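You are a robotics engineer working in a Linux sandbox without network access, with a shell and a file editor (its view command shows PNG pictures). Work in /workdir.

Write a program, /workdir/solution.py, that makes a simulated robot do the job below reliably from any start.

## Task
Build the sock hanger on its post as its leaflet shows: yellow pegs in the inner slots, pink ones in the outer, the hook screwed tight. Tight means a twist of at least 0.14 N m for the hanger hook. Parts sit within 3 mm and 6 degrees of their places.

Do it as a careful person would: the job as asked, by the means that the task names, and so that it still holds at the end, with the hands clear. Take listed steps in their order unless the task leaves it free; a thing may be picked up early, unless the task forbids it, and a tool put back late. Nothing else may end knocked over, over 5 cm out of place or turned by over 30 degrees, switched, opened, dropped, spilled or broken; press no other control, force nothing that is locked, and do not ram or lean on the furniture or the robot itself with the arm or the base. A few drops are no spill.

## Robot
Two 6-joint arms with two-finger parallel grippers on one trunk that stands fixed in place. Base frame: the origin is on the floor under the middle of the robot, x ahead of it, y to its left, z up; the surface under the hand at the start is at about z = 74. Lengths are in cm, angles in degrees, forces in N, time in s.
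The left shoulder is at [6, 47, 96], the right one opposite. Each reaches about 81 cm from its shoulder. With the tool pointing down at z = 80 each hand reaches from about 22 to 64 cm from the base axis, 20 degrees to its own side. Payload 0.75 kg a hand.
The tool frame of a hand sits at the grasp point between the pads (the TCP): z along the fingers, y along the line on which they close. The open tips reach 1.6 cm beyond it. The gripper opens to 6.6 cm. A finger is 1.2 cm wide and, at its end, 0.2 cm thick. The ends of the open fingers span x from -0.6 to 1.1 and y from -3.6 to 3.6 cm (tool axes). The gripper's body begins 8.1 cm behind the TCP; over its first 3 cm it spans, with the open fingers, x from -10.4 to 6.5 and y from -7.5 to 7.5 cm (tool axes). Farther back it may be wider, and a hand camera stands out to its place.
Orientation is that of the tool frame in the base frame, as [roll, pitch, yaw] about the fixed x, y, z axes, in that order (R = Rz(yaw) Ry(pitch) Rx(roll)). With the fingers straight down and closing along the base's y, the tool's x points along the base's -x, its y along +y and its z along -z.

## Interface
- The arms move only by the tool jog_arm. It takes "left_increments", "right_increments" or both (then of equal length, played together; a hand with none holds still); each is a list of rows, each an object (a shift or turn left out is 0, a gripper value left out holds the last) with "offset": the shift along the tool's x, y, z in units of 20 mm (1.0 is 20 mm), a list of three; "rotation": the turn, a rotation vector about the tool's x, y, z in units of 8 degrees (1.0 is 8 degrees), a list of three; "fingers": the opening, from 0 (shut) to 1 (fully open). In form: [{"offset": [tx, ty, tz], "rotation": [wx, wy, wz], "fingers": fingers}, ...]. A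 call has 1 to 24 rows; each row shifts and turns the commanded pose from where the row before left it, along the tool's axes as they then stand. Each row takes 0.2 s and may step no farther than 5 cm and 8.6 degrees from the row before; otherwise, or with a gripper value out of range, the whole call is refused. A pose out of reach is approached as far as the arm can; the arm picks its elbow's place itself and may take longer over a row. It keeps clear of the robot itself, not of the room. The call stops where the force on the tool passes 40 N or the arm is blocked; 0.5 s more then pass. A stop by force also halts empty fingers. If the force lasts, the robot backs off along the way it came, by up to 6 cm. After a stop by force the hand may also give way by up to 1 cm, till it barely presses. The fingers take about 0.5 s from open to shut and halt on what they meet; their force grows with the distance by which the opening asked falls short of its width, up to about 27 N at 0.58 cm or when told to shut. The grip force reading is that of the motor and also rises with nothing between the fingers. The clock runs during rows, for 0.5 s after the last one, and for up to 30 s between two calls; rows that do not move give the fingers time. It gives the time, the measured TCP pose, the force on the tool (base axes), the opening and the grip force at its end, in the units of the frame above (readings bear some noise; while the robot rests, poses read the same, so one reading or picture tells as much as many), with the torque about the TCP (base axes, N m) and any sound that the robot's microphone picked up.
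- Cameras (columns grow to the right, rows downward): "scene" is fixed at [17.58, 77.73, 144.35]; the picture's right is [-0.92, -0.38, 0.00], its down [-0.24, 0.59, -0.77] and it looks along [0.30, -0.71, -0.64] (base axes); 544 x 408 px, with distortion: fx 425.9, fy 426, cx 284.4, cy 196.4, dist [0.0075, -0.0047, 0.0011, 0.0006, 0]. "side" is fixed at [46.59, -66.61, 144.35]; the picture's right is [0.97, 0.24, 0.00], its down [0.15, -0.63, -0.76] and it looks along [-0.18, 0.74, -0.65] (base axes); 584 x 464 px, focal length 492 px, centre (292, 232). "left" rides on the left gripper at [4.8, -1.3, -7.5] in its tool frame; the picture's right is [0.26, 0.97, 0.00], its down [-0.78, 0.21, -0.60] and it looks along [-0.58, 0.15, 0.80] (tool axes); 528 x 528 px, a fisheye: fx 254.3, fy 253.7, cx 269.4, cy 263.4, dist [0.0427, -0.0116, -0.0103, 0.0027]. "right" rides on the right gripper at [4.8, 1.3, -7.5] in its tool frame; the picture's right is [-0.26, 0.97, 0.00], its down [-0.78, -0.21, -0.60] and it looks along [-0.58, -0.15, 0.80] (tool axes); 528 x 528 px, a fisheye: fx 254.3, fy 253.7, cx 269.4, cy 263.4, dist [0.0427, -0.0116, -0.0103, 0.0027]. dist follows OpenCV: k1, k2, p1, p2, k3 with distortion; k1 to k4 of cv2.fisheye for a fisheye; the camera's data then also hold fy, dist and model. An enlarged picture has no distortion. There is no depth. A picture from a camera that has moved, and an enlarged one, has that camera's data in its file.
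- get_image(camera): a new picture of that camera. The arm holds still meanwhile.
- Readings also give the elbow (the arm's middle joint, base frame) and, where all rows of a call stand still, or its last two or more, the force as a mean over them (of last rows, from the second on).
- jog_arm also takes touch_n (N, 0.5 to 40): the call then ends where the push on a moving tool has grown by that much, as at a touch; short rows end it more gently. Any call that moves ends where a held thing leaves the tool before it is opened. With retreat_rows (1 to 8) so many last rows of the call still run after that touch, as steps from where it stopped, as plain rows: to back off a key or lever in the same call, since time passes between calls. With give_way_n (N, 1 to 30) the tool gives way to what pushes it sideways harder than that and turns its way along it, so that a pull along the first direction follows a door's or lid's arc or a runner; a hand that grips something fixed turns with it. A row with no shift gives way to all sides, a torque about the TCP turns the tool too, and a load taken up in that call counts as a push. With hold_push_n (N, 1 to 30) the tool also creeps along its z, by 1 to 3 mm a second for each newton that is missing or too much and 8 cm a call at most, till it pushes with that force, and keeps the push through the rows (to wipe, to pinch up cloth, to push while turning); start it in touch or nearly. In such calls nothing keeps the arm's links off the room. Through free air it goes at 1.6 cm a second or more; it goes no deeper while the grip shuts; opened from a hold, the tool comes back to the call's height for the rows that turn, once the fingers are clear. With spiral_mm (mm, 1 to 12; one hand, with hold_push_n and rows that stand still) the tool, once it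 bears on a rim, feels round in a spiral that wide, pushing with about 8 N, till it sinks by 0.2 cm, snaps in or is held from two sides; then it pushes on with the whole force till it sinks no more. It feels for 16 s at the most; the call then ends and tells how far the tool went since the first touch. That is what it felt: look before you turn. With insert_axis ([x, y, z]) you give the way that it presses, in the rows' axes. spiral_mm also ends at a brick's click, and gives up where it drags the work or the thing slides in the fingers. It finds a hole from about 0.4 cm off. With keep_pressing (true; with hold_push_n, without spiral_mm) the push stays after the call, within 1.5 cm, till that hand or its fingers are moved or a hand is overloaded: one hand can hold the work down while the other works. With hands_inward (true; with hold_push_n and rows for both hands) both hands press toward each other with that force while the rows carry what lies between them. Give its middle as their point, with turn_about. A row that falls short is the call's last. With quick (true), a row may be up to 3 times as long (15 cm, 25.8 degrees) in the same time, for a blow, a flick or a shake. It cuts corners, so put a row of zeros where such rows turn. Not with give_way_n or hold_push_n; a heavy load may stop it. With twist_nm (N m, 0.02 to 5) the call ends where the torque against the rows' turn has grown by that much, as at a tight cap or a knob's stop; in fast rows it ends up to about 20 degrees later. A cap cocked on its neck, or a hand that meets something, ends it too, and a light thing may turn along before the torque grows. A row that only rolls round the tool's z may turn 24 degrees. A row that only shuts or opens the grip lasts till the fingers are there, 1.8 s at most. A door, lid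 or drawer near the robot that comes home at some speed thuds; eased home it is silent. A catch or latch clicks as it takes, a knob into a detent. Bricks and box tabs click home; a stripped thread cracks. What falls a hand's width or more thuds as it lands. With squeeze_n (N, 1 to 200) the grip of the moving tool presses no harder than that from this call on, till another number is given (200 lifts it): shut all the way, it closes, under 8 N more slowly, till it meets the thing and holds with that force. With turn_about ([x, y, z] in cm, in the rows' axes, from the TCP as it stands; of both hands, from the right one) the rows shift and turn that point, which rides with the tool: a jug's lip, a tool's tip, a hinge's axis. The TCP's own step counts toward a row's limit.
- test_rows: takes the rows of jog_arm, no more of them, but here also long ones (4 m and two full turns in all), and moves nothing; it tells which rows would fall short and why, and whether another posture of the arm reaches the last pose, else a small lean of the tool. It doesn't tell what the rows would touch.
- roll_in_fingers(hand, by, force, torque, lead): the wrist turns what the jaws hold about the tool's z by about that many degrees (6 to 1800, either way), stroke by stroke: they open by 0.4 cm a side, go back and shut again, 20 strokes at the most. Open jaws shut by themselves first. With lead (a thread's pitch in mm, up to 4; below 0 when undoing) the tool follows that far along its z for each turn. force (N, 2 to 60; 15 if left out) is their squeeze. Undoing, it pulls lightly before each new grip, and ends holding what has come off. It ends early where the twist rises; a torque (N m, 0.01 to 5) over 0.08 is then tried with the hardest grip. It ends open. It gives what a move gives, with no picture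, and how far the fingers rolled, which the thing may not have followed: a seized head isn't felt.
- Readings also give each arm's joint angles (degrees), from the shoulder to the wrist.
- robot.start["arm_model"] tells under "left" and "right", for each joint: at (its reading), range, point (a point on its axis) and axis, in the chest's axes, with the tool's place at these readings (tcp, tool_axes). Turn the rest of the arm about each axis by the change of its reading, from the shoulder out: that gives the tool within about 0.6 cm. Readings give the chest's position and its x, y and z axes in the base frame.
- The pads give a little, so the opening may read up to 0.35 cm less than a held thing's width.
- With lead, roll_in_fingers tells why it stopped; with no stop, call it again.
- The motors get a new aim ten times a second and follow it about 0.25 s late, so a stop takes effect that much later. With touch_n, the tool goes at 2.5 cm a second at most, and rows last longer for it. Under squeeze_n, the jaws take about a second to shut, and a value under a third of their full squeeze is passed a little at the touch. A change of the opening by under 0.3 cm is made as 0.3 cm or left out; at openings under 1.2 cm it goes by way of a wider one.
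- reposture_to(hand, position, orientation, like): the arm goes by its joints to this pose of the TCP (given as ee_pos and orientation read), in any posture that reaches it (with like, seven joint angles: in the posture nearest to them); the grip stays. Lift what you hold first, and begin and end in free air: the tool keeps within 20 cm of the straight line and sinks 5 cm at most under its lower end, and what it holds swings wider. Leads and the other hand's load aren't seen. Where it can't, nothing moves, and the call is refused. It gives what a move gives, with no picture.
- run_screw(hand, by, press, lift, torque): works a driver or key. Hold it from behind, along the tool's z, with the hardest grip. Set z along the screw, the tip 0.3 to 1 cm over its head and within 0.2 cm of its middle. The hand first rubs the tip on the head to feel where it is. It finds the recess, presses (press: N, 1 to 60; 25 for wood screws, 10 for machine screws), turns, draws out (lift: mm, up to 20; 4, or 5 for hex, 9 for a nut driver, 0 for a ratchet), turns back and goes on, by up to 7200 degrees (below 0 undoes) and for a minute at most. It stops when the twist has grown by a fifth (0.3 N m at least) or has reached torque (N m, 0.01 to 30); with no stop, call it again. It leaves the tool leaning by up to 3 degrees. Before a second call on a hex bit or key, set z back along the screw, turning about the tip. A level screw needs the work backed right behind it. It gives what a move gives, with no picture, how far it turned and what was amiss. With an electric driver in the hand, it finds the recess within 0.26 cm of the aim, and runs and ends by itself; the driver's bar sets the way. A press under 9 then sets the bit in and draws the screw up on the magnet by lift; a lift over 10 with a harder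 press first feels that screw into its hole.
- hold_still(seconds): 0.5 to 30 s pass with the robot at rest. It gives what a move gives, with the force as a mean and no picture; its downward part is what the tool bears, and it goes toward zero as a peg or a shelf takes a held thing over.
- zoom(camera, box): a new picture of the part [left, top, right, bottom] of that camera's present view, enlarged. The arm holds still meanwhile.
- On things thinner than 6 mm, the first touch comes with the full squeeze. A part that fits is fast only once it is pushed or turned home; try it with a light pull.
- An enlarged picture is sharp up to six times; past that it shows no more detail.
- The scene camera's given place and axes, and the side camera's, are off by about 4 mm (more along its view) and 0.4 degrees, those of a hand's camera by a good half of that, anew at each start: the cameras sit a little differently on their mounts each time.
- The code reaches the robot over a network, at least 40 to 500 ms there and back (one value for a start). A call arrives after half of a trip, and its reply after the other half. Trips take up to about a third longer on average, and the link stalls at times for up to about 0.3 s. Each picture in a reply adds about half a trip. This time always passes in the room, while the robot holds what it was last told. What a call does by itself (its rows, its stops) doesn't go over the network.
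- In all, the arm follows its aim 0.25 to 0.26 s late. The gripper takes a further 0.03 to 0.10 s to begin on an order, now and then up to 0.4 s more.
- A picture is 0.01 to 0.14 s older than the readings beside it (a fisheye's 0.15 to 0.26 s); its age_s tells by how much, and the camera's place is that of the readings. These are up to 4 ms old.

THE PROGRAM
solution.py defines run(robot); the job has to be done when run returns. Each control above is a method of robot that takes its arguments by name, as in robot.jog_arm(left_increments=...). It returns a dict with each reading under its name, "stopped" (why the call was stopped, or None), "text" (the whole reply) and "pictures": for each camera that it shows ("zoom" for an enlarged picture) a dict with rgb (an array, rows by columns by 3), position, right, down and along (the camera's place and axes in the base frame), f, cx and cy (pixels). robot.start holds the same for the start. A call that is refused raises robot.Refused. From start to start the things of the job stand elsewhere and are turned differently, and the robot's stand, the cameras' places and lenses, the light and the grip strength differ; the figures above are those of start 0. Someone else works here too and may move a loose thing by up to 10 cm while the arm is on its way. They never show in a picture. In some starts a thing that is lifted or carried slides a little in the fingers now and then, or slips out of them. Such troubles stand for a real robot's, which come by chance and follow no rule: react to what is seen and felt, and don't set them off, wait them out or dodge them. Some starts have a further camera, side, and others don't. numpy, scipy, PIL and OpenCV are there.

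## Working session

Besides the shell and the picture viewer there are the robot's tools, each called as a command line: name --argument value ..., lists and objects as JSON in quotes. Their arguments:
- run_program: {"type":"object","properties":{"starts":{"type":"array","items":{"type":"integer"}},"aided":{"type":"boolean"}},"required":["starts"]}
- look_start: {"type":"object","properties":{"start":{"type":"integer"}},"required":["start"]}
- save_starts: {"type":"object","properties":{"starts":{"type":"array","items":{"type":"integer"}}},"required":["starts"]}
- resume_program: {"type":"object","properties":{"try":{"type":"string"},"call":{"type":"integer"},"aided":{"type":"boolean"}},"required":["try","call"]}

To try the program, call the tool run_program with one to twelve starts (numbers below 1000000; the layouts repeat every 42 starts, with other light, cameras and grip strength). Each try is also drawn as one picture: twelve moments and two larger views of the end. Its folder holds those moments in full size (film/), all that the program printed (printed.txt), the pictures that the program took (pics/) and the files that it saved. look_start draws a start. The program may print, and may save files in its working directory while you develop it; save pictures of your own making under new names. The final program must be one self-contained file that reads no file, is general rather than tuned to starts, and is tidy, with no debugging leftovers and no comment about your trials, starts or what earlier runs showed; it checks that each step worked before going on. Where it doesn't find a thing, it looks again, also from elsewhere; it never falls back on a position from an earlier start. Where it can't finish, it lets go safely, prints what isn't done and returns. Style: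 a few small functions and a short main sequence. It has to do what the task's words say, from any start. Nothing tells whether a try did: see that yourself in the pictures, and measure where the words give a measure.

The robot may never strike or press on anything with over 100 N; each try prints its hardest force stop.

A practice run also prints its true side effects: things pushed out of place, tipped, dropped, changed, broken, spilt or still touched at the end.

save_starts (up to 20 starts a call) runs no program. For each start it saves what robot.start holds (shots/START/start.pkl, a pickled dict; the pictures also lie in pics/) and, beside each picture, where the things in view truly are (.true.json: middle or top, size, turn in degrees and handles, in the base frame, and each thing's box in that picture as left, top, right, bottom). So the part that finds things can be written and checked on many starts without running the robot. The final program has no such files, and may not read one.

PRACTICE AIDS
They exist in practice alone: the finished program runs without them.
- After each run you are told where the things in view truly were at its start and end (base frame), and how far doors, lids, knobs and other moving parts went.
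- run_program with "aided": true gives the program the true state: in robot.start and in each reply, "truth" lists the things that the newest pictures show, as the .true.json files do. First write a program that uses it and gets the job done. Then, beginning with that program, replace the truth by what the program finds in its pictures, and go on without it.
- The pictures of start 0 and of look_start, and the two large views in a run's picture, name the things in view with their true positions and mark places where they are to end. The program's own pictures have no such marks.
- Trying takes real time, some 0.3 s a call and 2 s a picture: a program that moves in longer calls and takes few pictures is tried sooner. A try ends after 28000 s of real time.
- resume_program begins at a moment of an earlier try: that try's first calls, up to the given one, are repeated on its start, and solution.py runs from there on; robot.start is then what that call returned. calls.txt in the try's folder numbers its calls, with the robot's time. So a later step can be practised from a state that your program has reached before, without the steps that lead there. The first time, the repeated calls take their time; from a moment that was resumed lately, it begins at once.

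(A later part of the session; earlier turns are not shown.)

View /workdir/a.png

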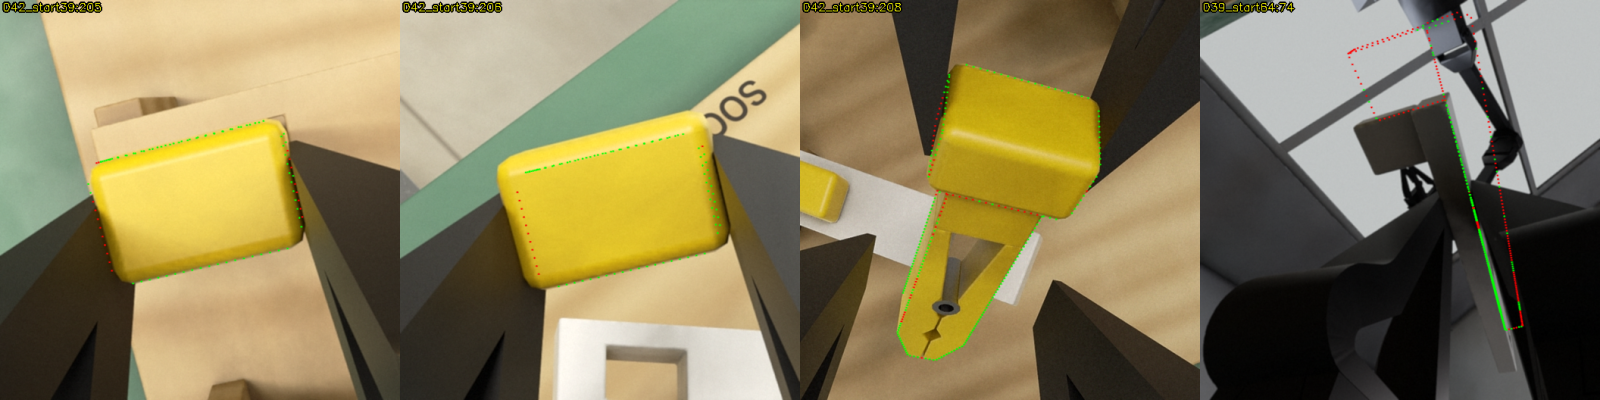

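```bash
cd /workdir; ls; wc -l src/*; cat build.py; cat dev/ed.py
```

```text
a.png
b.png
build.py
dev
mont.py
old
pics
runs
shots
solution.py
src
start0
summ.py
  177 src/10_geometry.py
  104 src/20_parts.py
  198 src/30_vision.py
   46 src/40_kinematics.py
  148 src/50_hand.py
   93 src/60_scene.py
  213 src/70_finding.py
  107 src/75_survey.py
  154 src/78_fitting.py
  188 src/80_planning.py
  198 src/85_skills.py
  130 src/90_job.py
 1756 total
import glob,sys,base64
args=sys.argv[1:]; state=[a for a in args if a.endswith('.pkl')]; args=[a for a in args if a not in state]
src='\n\n'.join(open(f).read() for f in sorted(glob.glob('src/*.py')))
extra=''.join('\n\n'+open('dev/'+f+'.py').read() for f in args)
if state: extra+='\nimport base64\nSTATE=pickle.loads(base64.b64decode(%r))\n'%base64.b64encode(open(state[0],'rb').read())
open('solution.py','w').write(src+extra); compile(src+extra,'solution.py','exec')
def sub(f,a,b,n=1):
    f='/workdir/src/'+[x for x in __import__('os').listdir('/workdir/src') if x.startswith(f)][0] if f[0].isdigit() else f
    s=open(f).read(); assert s.count(a)>=1,(f,a); open(f,'w').write(s.replace(a,b) if n==0 else s.replace(a,b,n))
```

```bash
cd /workdir; cat src/10_* src/20_* src/30_*
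```

```text
import contextlib
import copy
import functools
import heapq
import itertools

import cv2
import numpy as np
from scipy.optimize import least_squares
from scipy.spatial import ConvexHull
from scipy.spatial.transform import Rotation

# ---------------------------------------------------------------- geometry (cm, degrees, 4 x 4 poses)

X, Y, Z = np.eye(3)
inv = np.linalg.inv
norm = np.linalg.norm


def unit(v):
    return v / np.maximum(norm(v, axis=-1, keepdims=True), 1e-9)


def soft(value, low, high):
    return np.clip((value - low) / (high - low), 0, 1)


def shift(v):
    pose = np.tile(np.eye(4), np.shape(v)[:-1] + (1, 1))
    pose[..., :3, 3] = v
    return pose


def turn(rotvec):
    pose = shift(0 * rotvec)
    matrices = Rotation.from_rotvec(np.reshape(rotvec, (-1, 3)), degrees=True).as_matrix()
    pose[..., :3, :3] = matrices.reshape(pose.shape[:-2] + (3, 3))
    return pose


def frame(origin, y, z):
    """The pose at origin with this z axis and, as nearly as can be, this y axis."""
    z = unit(np.asarray(z, float))
    x = unit(np.cross(y, z))
    pose = shift(origin)
    pose[:3, :3] = np.column_stack([x, np.cross(z, x), z])
    return pose


def upright(pose):
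    return frame(pose[:3, 3], pose[:3, 1], Z)


def apply(pose, points):
    return points @ pose[:3, :3].T + pose[:3, 3]


def rotvec(pose):
    return Rotation.from_matrix(pose[:3, :3]).as_rotvec(degrees=True)


def angle(a, b):
    return np.degrees(np.arccos(np.clip(unit(a) @ unit(b), -1, 1)))


def gap(a, b):
    """Distance and angle between two poses."""
    return norm(a[:3, 3] - b[:3, 3]), norm(rotvec(inv(a) @ b))


def blend(a, b, share):
    pose = a @ turn(share * rotvec(inv(a) @ b))
    pose[:3, 3] = a[:3, 3] + share * (b[:3, 3] - a[:3, 3])
    return pose


def box(xs, ys, zs):
    return np.array(list(itertools.product(xs, ys, zs)), float)


def ring(radius, z, count=36):
    a = np.arange(count) * 2 * np.pi / count
    return np.column_stack([radius * np.cos(a), radius * np.sin(a), np.full(count, z)])


def cylinder(radius, low, high, count=24):
    return np.vstack([ring(radius, low, count), ring(radius, high, count)])


def rect(xs, ys, z):
    return box(xs, ys, [z])[[0, 1, 3, 2]]


def loop(points, radius=0.0):
    return [(a, b, radius) for a, b in zip(points, np.roll(points, -1, 0))]


def prism(low, high, radius=0.0):
    return loop(low, radius) + loop(high, radius) + [(a, b, radius) for a, b in zip(low, high)]


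class Solids:
    """Convex bodies, each given by its corners. rim holds points along their edges, about grain apart."""

    def __init__(self, bodies, grain=0.5):
        self.corners = [np.asarray(b, float) for b in bodies]
        hulls = [ConvexHull(b) for b in self.corners]
        planes = [np.unique(hull.equations.round(5), axis=0) for hull in hulls]
        self.first = np.cumsum([0] + [len(p) for p in planes[:-1]])
        self.planes = np.vstack(planes).astype(np.float32)
        self.extent = np.vstack(self.corners)
        self.low, self.high = self.extent.min(0), self.extent.max(0)
        self.middle = (self.low + self.high) / 2
        self.size = norm(self.extent - self.middle, axis=1).max()
        lines = [np.linspace(a, b, 2 + int(norm(b - a) / grain))
                 for hull in hulls for face in hull.simplices for a, b, _ in loop(hull.points[face])]
        points = np.vstack([self.extent] + lines)
        self.rim = points[np.unique((points / grain).round(), axis=0, return_index=True)[1]]

    def heights(self, points):
        return points.astype(np.float32) @ self.planes[:, :3].T + self.planes[:, 3]

    def distance(self, points):
        """How far each point lies outside (negative: inside)."""
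        return np.maximum.reduceat(self.heights(points), self.first, axis=-1).min(-1)

    def nearest(self, points, most):
        """The least distance of these points, or most if that is less."""
        points = points[((points > self.low - most) & (points < self.high + most)).all(1)]
        return min(most, self.distance(points).min()) if len(points) else most

    def cut(self, points, eye, grow=0.0):
        """Whether a body lies on the line from each point to the eye."""
        near, far = self.heights(points) - grow, self.heights(eye) - grow
        with np.errstate(divide='ignore', invalid='ignore'):
            t = near / (near - far)
        enter = np.where(near > 0, np.where(far > 0, 2, t), 0)
        leave = np.where((near <= 0) & (far > 0), t, 1)
        return (np.maximum.reduceat(enter, self.first, axis=1)
                < np.minimum.reduceat(leave, self.first, axis=1)).any(1)


class Shape(Solids):
    """A part: its bodies, its colour, and points on its edges (round ones have a radius)."""

    def __init__(self, colour, bodies, edges, spacing=0.14):
        super().__init__(bodies)
        self.colour = colour
        samples = []
        for a, b, radius in edges:
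            count = max(1, round(norm(b - a) / spacing))
            for share in (np.arange(count) + 0.5) / count:
                for r in {radius, -radius}:
                    samples.append([*(a + share * (b - a)), *unit(b - a), r])
        samples = np.array(samples)
        self.points, self.tangents, self.radii = samples[:, :3], samples[:, 3:6], samples[:, 6:]

    def outline(self, eye):
        """The edge points that an eye (in the part's frame) sees, with their tangents."""
        points = self.points + self.radii * unit(np.cross(self.tangents, eye - self.points))
        seen = ~self.cut(points, eye, -0.012)
        return points[seen], self.tangents[seen]


def clearance(bodies, obstacles, most):
    """The least distance between two lists of (solids, pose), or most if that is less."""
    others, places = zip(*obstacles)
    backs, low, high = inv(np.array(places)), np.array([o.low for o in others]), np.array([o.high for o in others])
    for solids, pose in bodies:
        poses = backs @ pose
        middles = poses[:, :3, :3] @ solids.middle + poses[:, :3, 3]
        for k in np.flatnonzero(norm(middles - np.clip(middles, low, high), axis=1) < solids.size + most):
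            most = others[k].nearest(apply(poses[k], solids.rim), most)
            most = solids.nearest(apply(inv(poses[k]), others[k].rim), most)
            if most <= 0:
                return most
    return most
# ---------------------------------------------------------------- the parts, the board and the gripper

SLOTS = {'yellow': 7.8, 'pink': 13.2}  # the slots' distances from the hub's axis
ARM_TOP = 1.0
RING = 7.62  # how high the middle of the hook's ring is
TIP = np.array([0.33, 0, 1.6])  # between the fingers' ends, in the tool frame
CAMERA = np.array([4.8, 0, -7.5])  # about where it rides
WIDE_OPEN = 6.6


def hub_shape():
    """Origin: the middle of the top face. The sockets lie on the x and y axes."""
    edges = loop(ring(3.6, 0, 72)) + loop(ring(3.6, -2.2, 72)) + [(-2.2 * Z, 0 * Z, 3.6), (Z, 2.3 * Z, 0.4)]
    for k in range(4):
        edges += loop(apply(turn(90 * k * Z), rect((1.27, 2.93), (-0.53, 0.53), 0)))
    return Shape('teal', [cylinder(3.6, -2.2, 0), cylinder(0.4, 0, 2.4, 12)], edges)


def arm_shapes():
    """An arm, and its tenon's edges alone; in the hub's frame, as it sits in the socket on the x axis."""
    (a0, a1), (b0, b1) = [(r - 0.83, r + 0.83) for r in SLOTS.values()]
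    length, width, slot, height = (1.3, 15.0), (-1.1, 1.1), (-0.57, 0.57), (0, ARM_TOP)
    tenon = ((1.3, 2.9), (-0.5, 0.5), (-2.0, 0))
    bodies = [box(length, ys, height) for ys in ((-1.1, -0.57), (0.57, 1.1))] + [box(*tenon[:2], (-2.0, ARM_TOP))]
    bodies += [box(xs, width, height) for xs in ((1.3, a0), (a1, b0), (b1, 15.0))]
    edges = []
    for xs, ys, zs in ((length, width, height), tenon, ((a0, a1), slot, height), ((b0, b1), slot, height)):
        edges += prism(rect(xs, ys, zs[0]), rect(xs, ys, zs[1]))
    root, end = [rect(*tenon[:2], z) for z in (0, -2.0)]
    return Shape('white', bodies, edges), Shape('white', bodies, loop(end) + [(a, b, 0) for a, b in zip(root, end)], 0.07)


def peg_shapes(colour):
    """A peg, and its head alone. Origin: under the middle of the head."""
    core, bevel = ((-0.95, 0.95), (-0.55, 0.55), (0.15, 1.05)), 0.15
    outward = unit(np.array([v for v in itertools.product((-1.0, 0, 1), repeat=3) if any(v)]))
    head = (box(*core)[:, None] + bevel * outward).reshape(-1, 3)
    neck, knee, tip = [rect((-x, x), (-0.5, 0.5), z) for x, z in ((0.75, 0), (0.75, -4.8), (0.33, -5.8))]
    edges = prism(*[rect(*core[:2], z) for z in core[2]], bevel)
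    body = loop(neck) + loop(tip) + [(a, b, 0) for a, b in zip([*neck, *knee], [*knee, *tip])]
    return Shape(colour, [head, np.vstack([neck, knee, tip])], edges + body, 0.1), Shape(colour, [head], edges, 0.07)


def hook_shape():
    """Origin: under the middle of the disc. The wire lies in the x-z plane."""
    sweep = np.radians(np.linspace(235, -20, 9))
    wire = np.vstack([3.25 * Z, 4.8 * Z, RING * Z + 2.2 * np.column_stack([np.cos(sweep), 0 * sweep, np.sin(sweep)])])
    foot, shoulder, neck = [ring(radius, z, 12) for radius, z in ((1.4, 0.6), (1.4, 2.55), (0.5, 3.25))]
    bodies = [cylinder(2.8, 0, 0.6), np.vstack([foot, shoulder, neck])]
    edges = loop(ring(2.8, 0, 48)) + loop(ring(2.8, 0.6, 48)) + loop(foot)
    edges += [(0 * Z, 0.6 * Z, 2.8), (0.6 * Z, 2.55 * Z, 1.38)]
    for a, b in zip(wire, wire[1:]):
        bodies.append(apply(frame(a, Y, b - a), cylinder(0.38, 0, norm(b - a), 8)))
        edges.append((a, b, 0.38))
    return Shape('teal', bodies, edges)


HUB, (ARM, TENON), HOOK = hub_shape(), arm_shapes(), hook_shape()
FLIP = shift(ARM_TOP * Z) @ turn(180 * X)  # turns an arm upside down
HEADS = dict(map(peg_shapes, SLOTS))  # what shows of each kind of peg over its rack
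PEGS = {shape.colour: shape for shape in HEADS}
NAMES = {ARM: 'arm', HOOK: 'hook', **{shape: colour + ' peg' for colour, shape in PEGS.items()}}

# The board's frame: its origin is the hub's, x points away from the robot and y along the board.
BOARD_TOP, TABLE_TOP, RACK_TOP = -9.6, -10.5, -3.2
BOARD_X, BOARD_Y, RACK_X = (-16.3, 17.3), (-41, 41), (-0.5, 7.5)
GROUND = Solids([box((-60, 60), (-80, 80), (TABLE_TOP - 9, TABLE_TOP)),
                 box(BOARD_X, BOARD_Y, (TABLE_TOP - 9, BOARD_TOP))], 200)
POST = Solids([apply(turn(45 * Z), box((-2.3, 2.3), (-2.3, 2.3), (BOARD_TOP, -2.2)))], 0.8)
RACKS = Solids([box((x - 1.25, x + 1.25), (-38.7, -18.4), (RACK_TOP - 1, RACK_TOP)) for x in RACK_X]
               + [box((x - 1.25, x + 1.25), ys, (BOARD_TOP, RACK_TOP)) for x in RACK_X
                  for ys in ((-38.7, -37.7), (-19.4, -18.4))], 0.8)
RESTS = Solids([box((x - 1.6, x + 1.6), (y - 0.4, y + 0.4), (BOARD_TOP, BOARD_TOP + 2.4))
                for x in (-10.8, -3.8, 3.2, 10.2) for y in (26.3, 32.8)], 0.8)
LEAFLET = Solids([np.vstack([box((18.3, 42), (-22.7, 22.7), [TABLE_TOP]), box((37, 42), (-24, 24), [17])])], 3)
STAND = Solids([box((-40, 18), (-65, 65), (0, 84))], 200)  # what the robot stands on, in the base frame


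def blade(opening, side):
    """A finger's end and its section 4.7 cm farther back."""
    sections = (((-0.17, 0.84), (0, 0.146), 1.6), ((-2.02, 1.71), (0.55, 2.45), -3.1))
    return [(rect(*section) + opening / 2 * Y) * [1, side, 1] for section in sections]


@functools.cache
def fingers(opening):
    bodies, edges = [], []
    for side in (-1, 1):
        tip, middle = blade(opening, side)
        ys = side * (opening / 2 + np.array([0.7, 2.85]))
        knuckle = np.vstack([middle, box((-2.8, 2.9), ys, (-4.1, -5.3)), box((-2.1, 2.1), ys, [-7.7])])
        bodies += [np.vstack([tip, middle]), knuckle]
        edges += loop(tip) + [(a, a + 0.7 * (b - a), 0) for a, b in zip(tip, middle)]
    return Shape('grey', bodies, edges, 0.1)


RAIL = Solids([box((-2.4, 2.4), (-8, 8), (-10.5, -7.5))], 1.0)
HOUSING = Solids([box((2, 6.7), (-2.4, 2.4), (-10.3, -7.0)), box((-4.2, 2.5), (-2.5, 2.5), (-14, -8.3)),
                  box((-10.5, -4), (-2.8, 2.8), (-14.6, -10)), cylinder(4.2, -24, -14, 8)], 1.0)
LIMBS = Solids([box((-3, 9), (-5, 5), (0, 33))], 3), Solids([cylinder(3.8, -3, 30, 8)], 3)


def gripper(pose, opening):
    return [(fingers(round(opening, 1)), pose), (RAIL, pose), (HOUSING, pose)]
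# ---------------------------------------------------------------- pictures and fitting parts to them


class View:
    """One picture with its camera. pose is the camera's place in the base frame, as read."""

    def __init__(self, picture):
        self.pose = shift(picture['position'])
        self.pose[:3, :3] = Rotation.from_matrix(
            np.column_stack([picture[k] for k in ('right', 'down', 'along')])).as_matrix()
        self.focal = np.array([picture['f'], picture.get('fy', picture['f'])])
        self.centre = np.array([picture['cx'], picture['cy']]) - 0.5
        self.fisheye = picture['dist'] if picture.get('model') == 'fisheye' else None
        self.rgb = picture['rgb']
        self.image = cv2.GaussianBlur(self.rgb.astype(np.float32), (0, 0), 0.8) + 12
        self.masks = {}
        self.screens = []

    def bend(self, theta):
        return theta * np.polyval([*self.fisheye[::-1], 1], theta ** 2)

    def project(self, points):
        """Pixels of points given in the camera's frame."""
        flat = points[..., :2]
        if self.fisheye is None:
            return flat / np.maximum(points[..., 2:], 0.1) * self.focal + self.centre
        theta = np.arctan2(norm(flat, axis=-1, keepdims=True), points[..., 2:])
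        return unit(flat) * self.bend(np.minimum(theta, 1.4)) * self.focal + self.centre

    def rays(self, pixels):
        flat = (pixels - self.centre) / self.focal
        if self.fisheye is None:
            return unit(np.concatenate([flat, np.ones_like(flat[..., :1])], -1))
        table = np.linspace(0, 1.4, 200)
        theta = np.interp(norm(flat, axis=-1, keepdims=True), self.bend(table), table)
        return np.concatenate([unit(flat) * np.sin(theta), np.cos(theta)], -1)

    def inside(self, pixels, margin=2):
        return ((pixels > margin) & (pixels < np.array(self.rgb.shape[1::-1]) - 1 - margin)).all(-1)

    def sees(self, points):
        return (self.inside(self.project(points)) & (points[:, 2] > 0)).any()

    def hidden(self):
        """The pixels that fingers and known parts cover."""
        covered = np.zeros(self.rgb.shape[:2], np.uint8)
        for solids, place, _ in self.screens:
            if isinstance(solids, Shape):
                covered |= silhouette(self, solids, place)
        return covered

    def mask(self, colour):
        """How well each pixel matches a part's colour, from 0 to 1."""
        if colour not in self.masks:
            r, g, b = np.moveaxis(np.log(self.image), 2, 0)
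            self.masks[colour] = {
                'teal': lambda: soft(np.minimum(g, b + 0.05) - r, 0.2, 0.42),
                'yellow': lambda: soft(g - b, 0.62, 0.95) * soft(r - g, 0.65, 0.45),
                'pink': lambda: soft(r - g + 0.6 * (b - g), 0.15, 0.29),
                'white': lambda: soft(r - b, 0.42, 0.24) * soft(g - r, 0.12, 0.04) * soft(r - g, 0.3, 0.2)
                * soft(g, 4.1, 4.5),
                'grey': lambda: soft(r - b, 0.42, 0.24) * soft(g - r, 0.12, 0.04),
            }[colour]().astype(np.float32)
        return self.masks[colour]


def sample(image, pixels):
    return cv2.remap(image, pixels.astype(np.float32), None, cv2.INTER_LINEAR, borderMode=cv2.BORDER_REPLICATE)


def nudge(pose, pivot, step):
    """Shift a pose by step[:3] and turn it by step[3:] about a point, all in its own frame."""
    return pose @ shift(pivot + step[:3]) @ turn(step[3:]) @ shift(-pivot)


class EdgeScan:
    """Edge strength across a part's outline, for a part at a pose in the camera's frame."""

    def __init__(self, view, shape, pose, span, most=420):
        eye = inv(pose)[:3, 3]
        points, tangents = shape.outline(eye)
        total = len(points)
        keep = view.inside(view.project(apply(pose, points))) & (norm(np.cross(tangents, unit(eye - points)), axis=1) > 0.2)
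        for solids, place, grow in view.screens:
            keep &= ~solids.cut(apply(inv(place) @ pose, points), inv(place)[:3, 3], grow)
        self.share = keep.sum() / max(total, 1)
        keep = np.flatnonzero(keep)[::max(1, int(np.ceil(keep.sum() / most)))]
        self.view, self.points, tangents = view, points[keep], tangents[keep]
        if len(keep) < 12:
            self.share = 0
            return
        self.pixels = view.project(apply(pose, self.points))
        along = unit(view.project(apply(pose, self.points + 0.01 * tangents)) - self.pixels)
        self.across = along[:, ::-1] * [-1, 1]
        self.steps = np.arange(-span - 1, span + 2)
        line = self.pixels[:, None] + self.steps[:, None] * self.across[:, None]
        tone = sum(sample(view.image, line + k * along[:, None]) for k in (-1.5, 0, 1.5)) / 3
        slope = norm(np.gradient(tone, axis=1), axis=2)
        strength = slope ** 2 / (slope ** 2 + (0.03 * tone.mean(2)) ** 2)
        strength *= (slope / (cv2.dilate(slope, np.ones((1, 5))) + 1e-6)) ** 4
        self.inner = True
        for side in (-1, 1):
            beyond = apply(inv(pose), 200 * view.rays(self.pixels + 2 * side * self.across))
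            solid = shape.cut(beyond, eye)
            match = sample(view.mask(shape.colour), line + 2.5 * side * self.across[:, None])
            strength *= np.where(solid[:, None], 0.35 + 0.65 * match, 1 - 0.6 * match)
            self.inner &= solid
        self.strength = strength * view.inside(line, 1)

    def offsets(self, pose):
        return ((self.view.project(apply(pose, self.points)) - self.pixels) * self.across).sum(1)

    def pull(self, pose, width):
        """For each point: how far off the likeliest edge lies, and how sure that is."""
        apart = self.steps - self.offsets(pose)[:, None]
        weight = self.strength * np.exp(-0.5 * (apart / width) ** 2)
        total = weight.sum(1)
        return (weight * apart).sum(1) / (total + 1e-9), total / (total + 0.25) * (~self.inner | (width < 5))

    def hits(self, pose):
        miss, sure = self.pull(pose, 1.0)
        return sure * (abs(miss) < 0.8)


class Fit:
    """A part's pose in the camera's frame, the share of its outline in view and how much of that matches."""

    def __init__(self, pose, share=0.0, match=0.0, info=None):
        self.pose, self.share, self.match, self.info = pose, share, match, info


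def fit(view, shape, guess, slack=(0.5, 4.0), span=12, axes=np.eye(3), start=None):
    """Draw a part's outline, from the guess or from another start, onto the edges within span pixels.

    slack: how far (cm, degrees) the guess may be off, along and about these axes of the part's frame."""
    pose, basis = guess if start is None else start, np.kron(np.eye(2), axes)
    stiffness = basis / np.concatenate([np.broadcast_to(s, 3) for s in slack]) ** 2.0 @ basis.T
    probes = [nudge(np.eye(4), shape.middle, 0.01 * e) for e in np.eye(6)]
    widths = [w for w in (24, 16, 11, 8, 5.5, 4, 2.8, 2, 1.4, 1.2) if w <= span / 2]
    for k, width in enumerate(widths):
        if k % 2 == 0:
            scan = EdgeScan(view, shape, pose, int(2.5 * width + 2))
            if not scan.share:
                return Fit(pose)
            slopes = np.column_stack([scan.offsets(pose @ probe) / 0.01 for probe in probes])
        for _ in range(4):
            miss, sure = scan.pull(pose, width)
            weighted = slopes.T * sure / (width + 1) ** 2 / 2
            away = inv(pose) @ guess
            back = np.concatenate([apply(away, shape.middle) - shape.middle, rotvec(away)])
            info = weighted @ slopes
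            pose = nudge(pose, shape.middle, 1.3 * np.linalg.solve(info + stiffness, weighted @ miss + stiffness @ back))
    return Fit(pose, scan.share, np.average(scan.hits(pose), weights=1 - 0.7 * scan.inner), info / 100 + stiffness)


def match_outlines(view, shape, poses, reach):
    """Slide the silhouette of each pose (all about one point) by up to reach over the part's colour.

    Gives the best score and its pose."""
    middle = apply(poses[0], shape.middle)
    facing = frame(0 * Z, Y, middle)
    cell = shape.size / 32
    focal, half, slide = norm(middle) / cell, 42, int(reach / cell) + 1
    axis = np.arange(-half - slide, half + slide + 1) / focal
    rays = apply(facing, np.dstack([*np.meshgrid(axis, axis), np.ones((len(axis),) * 2)]))
    pixels = view.project(rays)
    known = view.inside(pixels, 0) & (rays[..., 2] > 0.1)
    known &= sample(view.hidden, pixels) == 0
    patch = np.where(known, 2 * sample(view.mask(shape.colour), pixels) - 1, -0.1).astype(np.float32)
    away = norm(np.dstack(np.mgrid[-slide:slide + 1, -slide:slide + 1]), axis=2) / slide
    found = []
    for pose in poses:
        stencil = np.zeros((2 * half + 1,) * 2, np.uint8)
        local = inv(facing) @ pose
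        for body in shape.corners:
            p = apply(local, body)
            corners = ((p[:, :2] / np.maximum(p[:, 2:], 0.1) * focal + half) * 8).astype(np.int32)
            cv2.fillConvexPoly(stencil, cv2.convexHull(corners), 1, shift=3)
        halo = cv2.dilate(stencil, np.ones((9, 9), np.uint8)) - stencil
        scores = cv2.matchTemplate(patch, (stencil - 0.5 * halo).astype(np.float32), cv2.TM_CCORR)
        scores -= 0.5 * halo.sum() + 0.05 * stencil.sum() * away ** 2
        row, col = np.unravel_index(scores.argmax(), scores.shape)
        moved = unit(apply(facing, np.array([col - slide, row - slide, focal]))) * norm(middle)
        found.append((scores[row, col] * cell ** 2, shift(moved - middle) @ pose))
    return max(found, key=lambda f: f[0])


def silhouette(view, solids, pose):
    """The pixels that bodies at this pose in the camera's frame cover."""
    covered = np.zeros(view.rgb.shape[:2], np.uint8)
    for body in solids.corners:
        points = apply(pose, body)
        points = (points[:, None] + np.linspace(0, 1, 9)[:, None, None, None] * (points - points[:, None])).reshape(-1, 3)
        points = points[points[:, 2] > 0.5]
        if len(points):
            cv2.fillConvexPoly(covered, cv2.convexHull(np.clip(view.project(points), -3e4, 3e4).astype(np.int32)), 1)
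    return covered
```

```bash
cd /workdir; cat src/40_* src/50_* src/60_*
```

```text
# ---------------------------------------------------------------- the arms' kinematics

UPPER_ARM, FOREARM, HAND = np.array([6.0, 0, 30]), 30.0, 20.0
AXES = np.array([Z, Y, Y, Z, Y, Z])
LOW = np.array([-174.5, -103.5, 16, -174.5, -104.5, -174.5])
HIGH = np.array([174.5, 69.7, 177.5, 174.5, 125.5, 174.5])
NEVER = np.inf  # the cost of what can't be done


def links(shoulder, joints):
    """The frames of the six joints and of the TCP, for one set of joint angles or for many."""
    joints = np.asarray(joints, float)
    pose = np.broadcast_to(shift(shoulder), joints.shape[:-1] + (4, 4))
    frames = []
    for k, link in enumerate((0 * Z, 0 * Z, UPPER_ARM, 0 * Z, FOREARM * Z, 0 * Z)):
        pose = pose @ shift(link) @ turn(joints[..., k, None] * AXES[k])
        frames.append(pose)
    return frames + [pose @ shift(HAND * Z)]


def solve(shoulder, poses):
    """Joint angles (elbow up, wrist bent down) for one TCP pose or for many; a stretched arm where it's too far."""
    wrist = poses[..., :3, 3] - HAND * poses[..., :3, 2] - shoulder
    upper, kink = norm(UPPER_ARM), np.arctan2(UPPER_ARM[0], UPPER_ARM[2])
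    bend = np.arccos(np.clip(((wrist ** 2).sum(-1) - upper ** 2 - FOREARM ** 2) / (2 * upper * FOREARM), -1, 1))
    waist = np.arctan2(wrist[..., 1], wrist[..., 0])
    lean = (np.arctan2(norm(wrist[..., :2], axis=-1), wrist[..., 2])
            - np.arctan2(FOREARM * np.sin(bend), upper + FOREARM * np.cos(bend)))
    forearm = turn(np.degrees(waist)[..., None] * Z) @ turn(np.degrees(lean + bend)[..., None] * Y)
    r = np.swapaxes(forearm[..., :3, :3], -1, -2) @ poses[..., :3, :3]
    return np.degrees(np.stack([waist, lean - kink, bend + kink, np.arctan2(r[..., 1, 2], r[..., 0, 2]),
                                np.arccos(np.clip(r[..., 2, 2], -1, 1)), np.arctan2(r[..., 2, 1], -r[..., 2, 0])], -1))


def like(joints, other):
    """The same postures, with the wrist turned over where that is nearer to the other joint angles."""
    both = np.stack([joints, joints * [1, 1, 1, 1, -1, 1] + [0, 0, 0, 180, 0, 180]])
    apart = (both - other + 180) % 360 - 180
    return other + np.where((abs(apart[0]) - abs(apart[1])).sum(-1, keepdims=True) <= 0, *apart)


def strain(joints):
    """0 for an easy posture; it grows toward a straight wrist, a stretched elbow and limits, and is NEVER there."""
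    spare = np.minimum(joints - [-90, -90, 30, -170, -100, -170], [90, 66.5, 170, 170, 121, 170] - joints)
    near = (soft(spare, np.array([10, 8, 22, 25, 15, 25]), 0) ** 2).sum(-1) + 5 * soft(abs(joints[..., 4]), 26, 0) ** 3
    return np.where(spare.min(-1) > 0, near, NEVER)
# ---------------------------------------------------------------- a hand with its camera

SAG = np.array([0, -0.3, -0.15, 0, -0.05, 0])  # how far a joint's aim lies from where it rests, on average
DROOP = np.array([0, -0.033, 0, 0, 0, 0])  # how that changes with each cm of reach
FRICTION = np.array([0.12, 0.75, 0.4, 0.2, 0.25, 0.2])  # and how much farther ahead while it moves


class Trouble(Exception):
    """A step didn't work out."""


class Part:
    """play: by how many degrees the part may be turned from its known pose."""
    seated, play = False, 4.0

    def __init__(self, shape, pose):
        self.shape, self.pose = shape, pose


def read_pose(reply, name):
    pose = shift(reply[name + '_ee_pos'])
    pose[:3, :3] = Rotation.from_euler('xyz', reply[name + '_orientation'], degrees=True).as_matrix()
    return pose


def row_between(a, b):
    step = inv(a) @ b
    return {'offset': (step[:3, 3] / 2).tolist(), 'rotation': (rotvec(step) / 8).tolist()}


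class Hand:
    """joints and pose are the readings put right by offsets; target is where the joints were last sent.

    held is the part in the fingers and grasp tells how it sits there."""

    def __init__(self, robot, name):
        self.robot, self.name = robot, name
        self.shoulder = np.add(robot.start['chest position'], robot.start['arm_model'][name]['point'][1])
        self.sense = -np.sign(self.shoulder[1])  # in which the robot counts the joints that roll
        self.home = np.array([20 * self.sense, -18, 100, 0, 95, 0])
        self.lens = View(robot.start['pictures'][name])
        self.mount = self.given_mount = inv(read_pose(robot.start, name)) @ self.lens.pose
        self.offsets, self.bias = np.zeros(6), np.zeros(6)
        self.held = self.grasp = None
        self.update(robot.start)
        self.restart()

    def update(self, reply):
        self.reply, self.opening = reply, reply[self.name + '_grip_width']
        told = np.delete(reply[self.name + '_joint angles'], 2) * [self.sense, 1, 1, self.sense, 1, self.sense]
        self.reading = like(solve(self.shoulder, read_pose(reply, self.name)), told)
        self.joints = self.reading + self.offsets
        self.pose = self.pose_at(self.joints)
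        if self.held:
            self.held.pose = self.pose @ inv(self.grasp.pose)

    def restart(self, lead=0.0):
        """Go on from where the arm stands, as the robot does after a stop."""
        self.aim, self.target, self.way = self.reading + lead, self.joints, np.zeros(6)

    def lead(self, joints):
        """How far ahead of these joint angles the aim has to be, against sag and friction."""
        reach = norm((self.pose_at(joints)[:3, 3] - self.shoulder)[:2])
        return SAG + DROOP * (reach - 44) + FRICTION * self.way

    def pose_at(self, joints):
        return links(self.shoulder, joints)[-1]

    def joints_for(self, poses):
        return solve(self.shoulder, poses)

    def jog(self, rows, **options):
        """Play rows; gives why the robot stopped, if it did."""
        for first in range(0, len(rows), 24):
            self.update(self.robot.jog_arm(**{self.name + '_increments': rows[first:first + 24]}, **options))
            if self.reply['stopped']:
                self.restart()
                return self.reply['stopped']
            if 'out of reach' in self.reply['text']:
                self.restart(self.lead(self.joints))
                return 'it is out of reach'

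    def follow(self, path, pace=3.5, still=2, **options):
        """Go through these joint angles, pace cm a row at most."""
        poses = [self.pose_at(self.aim)]
        for joints in path:
            self.way = np.clip(self.way + (joints - self.target) / 0.2, -1, 1)
            aim = np.clip(joints - self.offsets + self.lead(joints) + self.bias, LOW, HIGH)
            for count in itertools.count(1 + int(abs(aim - self.aim).max() / 15)):
                steps = self.pose_at(np.linspace(self.aim, aim, count + 1))
                if all(far <= pace and turned < 8.3 for far, turned in map(gap, steps, steps[1:])):
                    break
            poses += list(steps[1:])
            self.aim, self.target = aim, joints
        stopped = self.jog(list(map(row_between, poses, poses[1:])) + [{}] * still, **options)
        self.aim, self.target = like(self.aim, self.reading), like(self.target, self.joints)
        if stopped and not options:
            raise Trouble(f'the {self.name} hand was stopped: {stopped}')
        return stopped

    def line_to(self, pose, step=1.0, **options):
        start = self.pose_at(self.target)
        far, turned = gap(start, pose)
        count = 1 + int(max(far / step, turned / 7))
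        path = [self.target]
        for k in range(count):
            path.append(like(self.joints_for(blend(start, pose, (k + 1) / count)), path[-1]))
        if (np.abs(path[1:] - np.clip(path[1:], LOW, HIGH)) > [0, 3, 5, 3, 3, 3]).any():
            raise Trouble(f"the {self.name} hand can't go straight there")
        return self.follow(path[1:], **options)

    def miss(self):
        return gap(self.pose, self.pose_at(self.target))[0]

    def settle(self, within, tries=3):
        """In free air: correct the aim till the tool is this near to its target."""
        for _ in range(tries):
            if self.miss() < within or norm(self.reply[self.name + '_ft_force']) > 18:
                break
            goal, short, self.target = self.target, self.target - self.joints, self.joints
            self.bias = np.clip(self.bias + 0.8 * short * (self.way * short > 0), -2, 2)
            self.follow([goal])

    def set_fingers(self, opening, **options):
        self.jog([{'fingers': min(opening / WIDE_OPEN, 1.0)}], **options)

    def bodies(self, joints=None, opening=None):
        """The gripper and the arm's links, as (solids, pose)."""
        frames = links(self.shoulder, self.joints if joints is None else joints)
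        return gripper(frames[-1], self.opening if opening is None else opening) + list(zip(LIMBS, frames[1:4:2]))

    def look(self, points=None):
        """A picture, enlarged around these points of the base frame if any are given."""
        if points is None:
            view = View(self.robot.get_image(camera=self.name)['pictures'][self.name])
        else:
            local = apply(inv(self.pose @ self.mount), points)
            flat = np.clip(local[:, :2] / np.maximum(local[:, 2:], 0.1), -1.25, 1.25)
            window = (flat.min(0) + flat.max(0)) / 2 + np.clip(np.ptp(flat, axis=0).max() / 2, 0.2, 0.75) * box(
                (-1, 1), (-1, 1), [0])[:, :2]
            pixels = self.lens.project(np.column_stack([window, np.ones(4)]))
            half = abs(pixels - pixels.mean(0)).mean()
            middle = np.clip(pixels.mean(0), half, np.array(self.lens.rgb.shape[1::-1]) - half)
            corners = [int(v) for v in (*(middle - half), *(middle + half))]
            view = View(self.robot.zoom(camera=self.name, box=corners)['pictures']['zoom'])
        view.reading = like(self.joints_for(view.pose @ inv(self.given_mount)), self.reading)
        view.pose = self.pose_at(view.reading + self.offsets) @ self.mount
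        return view
# ---------------------------------------------------------------- what stands where, and ways around it


class Scene:
    def __init__(self, robot):
        self.hands = [Hand(robot, name) for name in ('left', 'right')]
        self.hub = Part(HUB, shift([45, 0, 84.5]) @ turn(-45 * Z))  # only to steer by till the hub is found
        self.hub.seated, self.hub.play = True, 1.5
        self.parts, self.hints = [], []
        self.random = np.random.default_rng(0)

    @property
    def board(self):
        return self.hub.pose @ turn(45 * Z)

    def other(self, hand):
        return self.hands[hand is self.hands[0]]

    def forget(self, part):
        """Unless it is in a hand, a part has to be looked for again, first where it was."""
        if part in self.parts and all(hand.held is not part for hand in self.hands):
            self.parts.remove(part)
            self.hints.insert(0, apply(part.pose, part.shape.middle) * [1, 1, 0] + (self.board[2, 3] + BOARD_TOP) * Z)

    def shift_seated(self, part, pose):
        """Note where a seated part shows. If it is the hub or far off, the board has moved with all that is on it."""
        step, held = apply(pose - part.pose, part.shape.middle), [hand.held for hand in self.hands]
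        for other in [self.hub] + self.parts:
            if other is part or other not in held and (part is self.hub or norm(step[:2]) > 1.2):
                other.pose = shift(step) @ other.pose

    def things(self, but=()):
        """All that isn't the robot's or in its hands, as (solids, pose)."""
        but = [*but, *(hand.held for hand in self.hands)]
        return ([(solids, self.board) for solids in (GROUND, POST, RACKS, RESTS, LEAFLET)] + [(STAND, np.eye(4))]
                + [(part.shape, part.pose) for part in [self.hub] + self.parts if part not in but])

    def obstacles(self, hand):
        other = self.other(hand)
        return self.things() + other.bodies() + ([(other.held.shape, other.held.pose)] if other.held else [])

    def room(self, hand, joints, most, obstacles=None):
        """The clearance of a hand, with what it holds, in this posture."""
        load = [(hand.held.shape, hand.pose_at(joints) @ inv(hand.grasp.pose))] if hand.held else []
        return clearance(load + hand.bodies(joints), obstacles or self.obstacles(hand), most)

    def is_free(self, hand, start, goal, margin):
        """Whether the way between two postures keeps the margin; toward ends that don't, less will do."""
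        obstacles = self.obstacles(hand)
        steps = np.linspace(start, goal, 2 + int((abs(goal - start) @ [1, 1, 0.8, 0.4, 0.4, 0.2]) / 1.5))
        ends = [self.room(hand, joints, margin, obstacles) for joints in (start, goal)]
        marks = hand.pose_at(steps) @ [[0, 0, 0], [0, 8, -8], [1.6, -8, -8], [1, 1, 1]]
        run = 0.17 * np.cumsum(norm(np.diff(marks, axis=0, prepend=marks[:1]), axis=1).max(1))
        needs = np.minimum(margin, np.minimum(ends[0] + run, ends[1] + run[-1] - run) - 0.3)
        return all(self.room(hand, steps[k], margin, obstacles) >= needs[k]
                   for k in self.random.permutation(len(steps)) if needs[k] > 0)

    def grow(self, hand, tree, margin):
        """Add a free step to a tree of ways, toward a point that is mostly above and behind its root."""
        ends = hand.pose_at([way[-1] for way in tree])
        aim = apply(ends[0], -self.random.uniform(0, 8) * Z) + self.random.normal(7 * Z, 7)
        k = norm(ends[:, :3, 3] - aim, axis=1).argmin()
        joints = tree[k][-1]
        homeward = self.random.choice([0, 0, 0.05]) * self.random.random(6) * (hand.home - joints)
        for size in (6, 3, 1.5):
            step = like(hand.joints_for(shift(size * unit(aim - ends[k, :3, 3])) @ ends[k]), joints) + size * homeward
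            if strain(step) < NEVER and self.room(hand, step, 2) > margin and self.is_free(hand, joints, step, margin):
                tree.append(tree[k] + [step])
                return True

    def route(self, hand, goal):
        """Waypoints to a posture: steps branch out from both ends till two branches can be joined."""
        trees = [[hand.target]], [[goal]]
        pairs = list(itertools.product(*trees))
        for k, margin in enumerate([1.5] * 80 + [1.0] * 120 + [0.7] * 800):
            for out, back in pairs:
                if self.is_free(hand, out[-1], back[-1], margin + 0.5):
                    return out[1:] + back[::-1]
            tree, other = trees[k % 2], trees[1 - k % 2]
            branches = other[:1] + other[1:][-2:] if self.grow(hand, tree, margin) else []
            pairs = [(tree[-1], branch)[::1 - k % 2 * 2] for branch in branches]
        raise Trouble(f'the {hand.name} hand finds no free way')

    def travel(self, hand, goal):
        hand.bias *= 0.5
        for joints in self.route(hand, goal):
            hand.follow([joints], pace=2.5 if hand.held else 4.0, still=2 * (joints is goal))
            if joints is not goal and abs(hand.target - joints).max() > 90:
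                raise Trouble(f'the {hand.name} wrist has turned over')

    def park(self, hand):
        if abs(hand.target - hand.home).max() > 3:
            self.travel(hand, hand.home)
```

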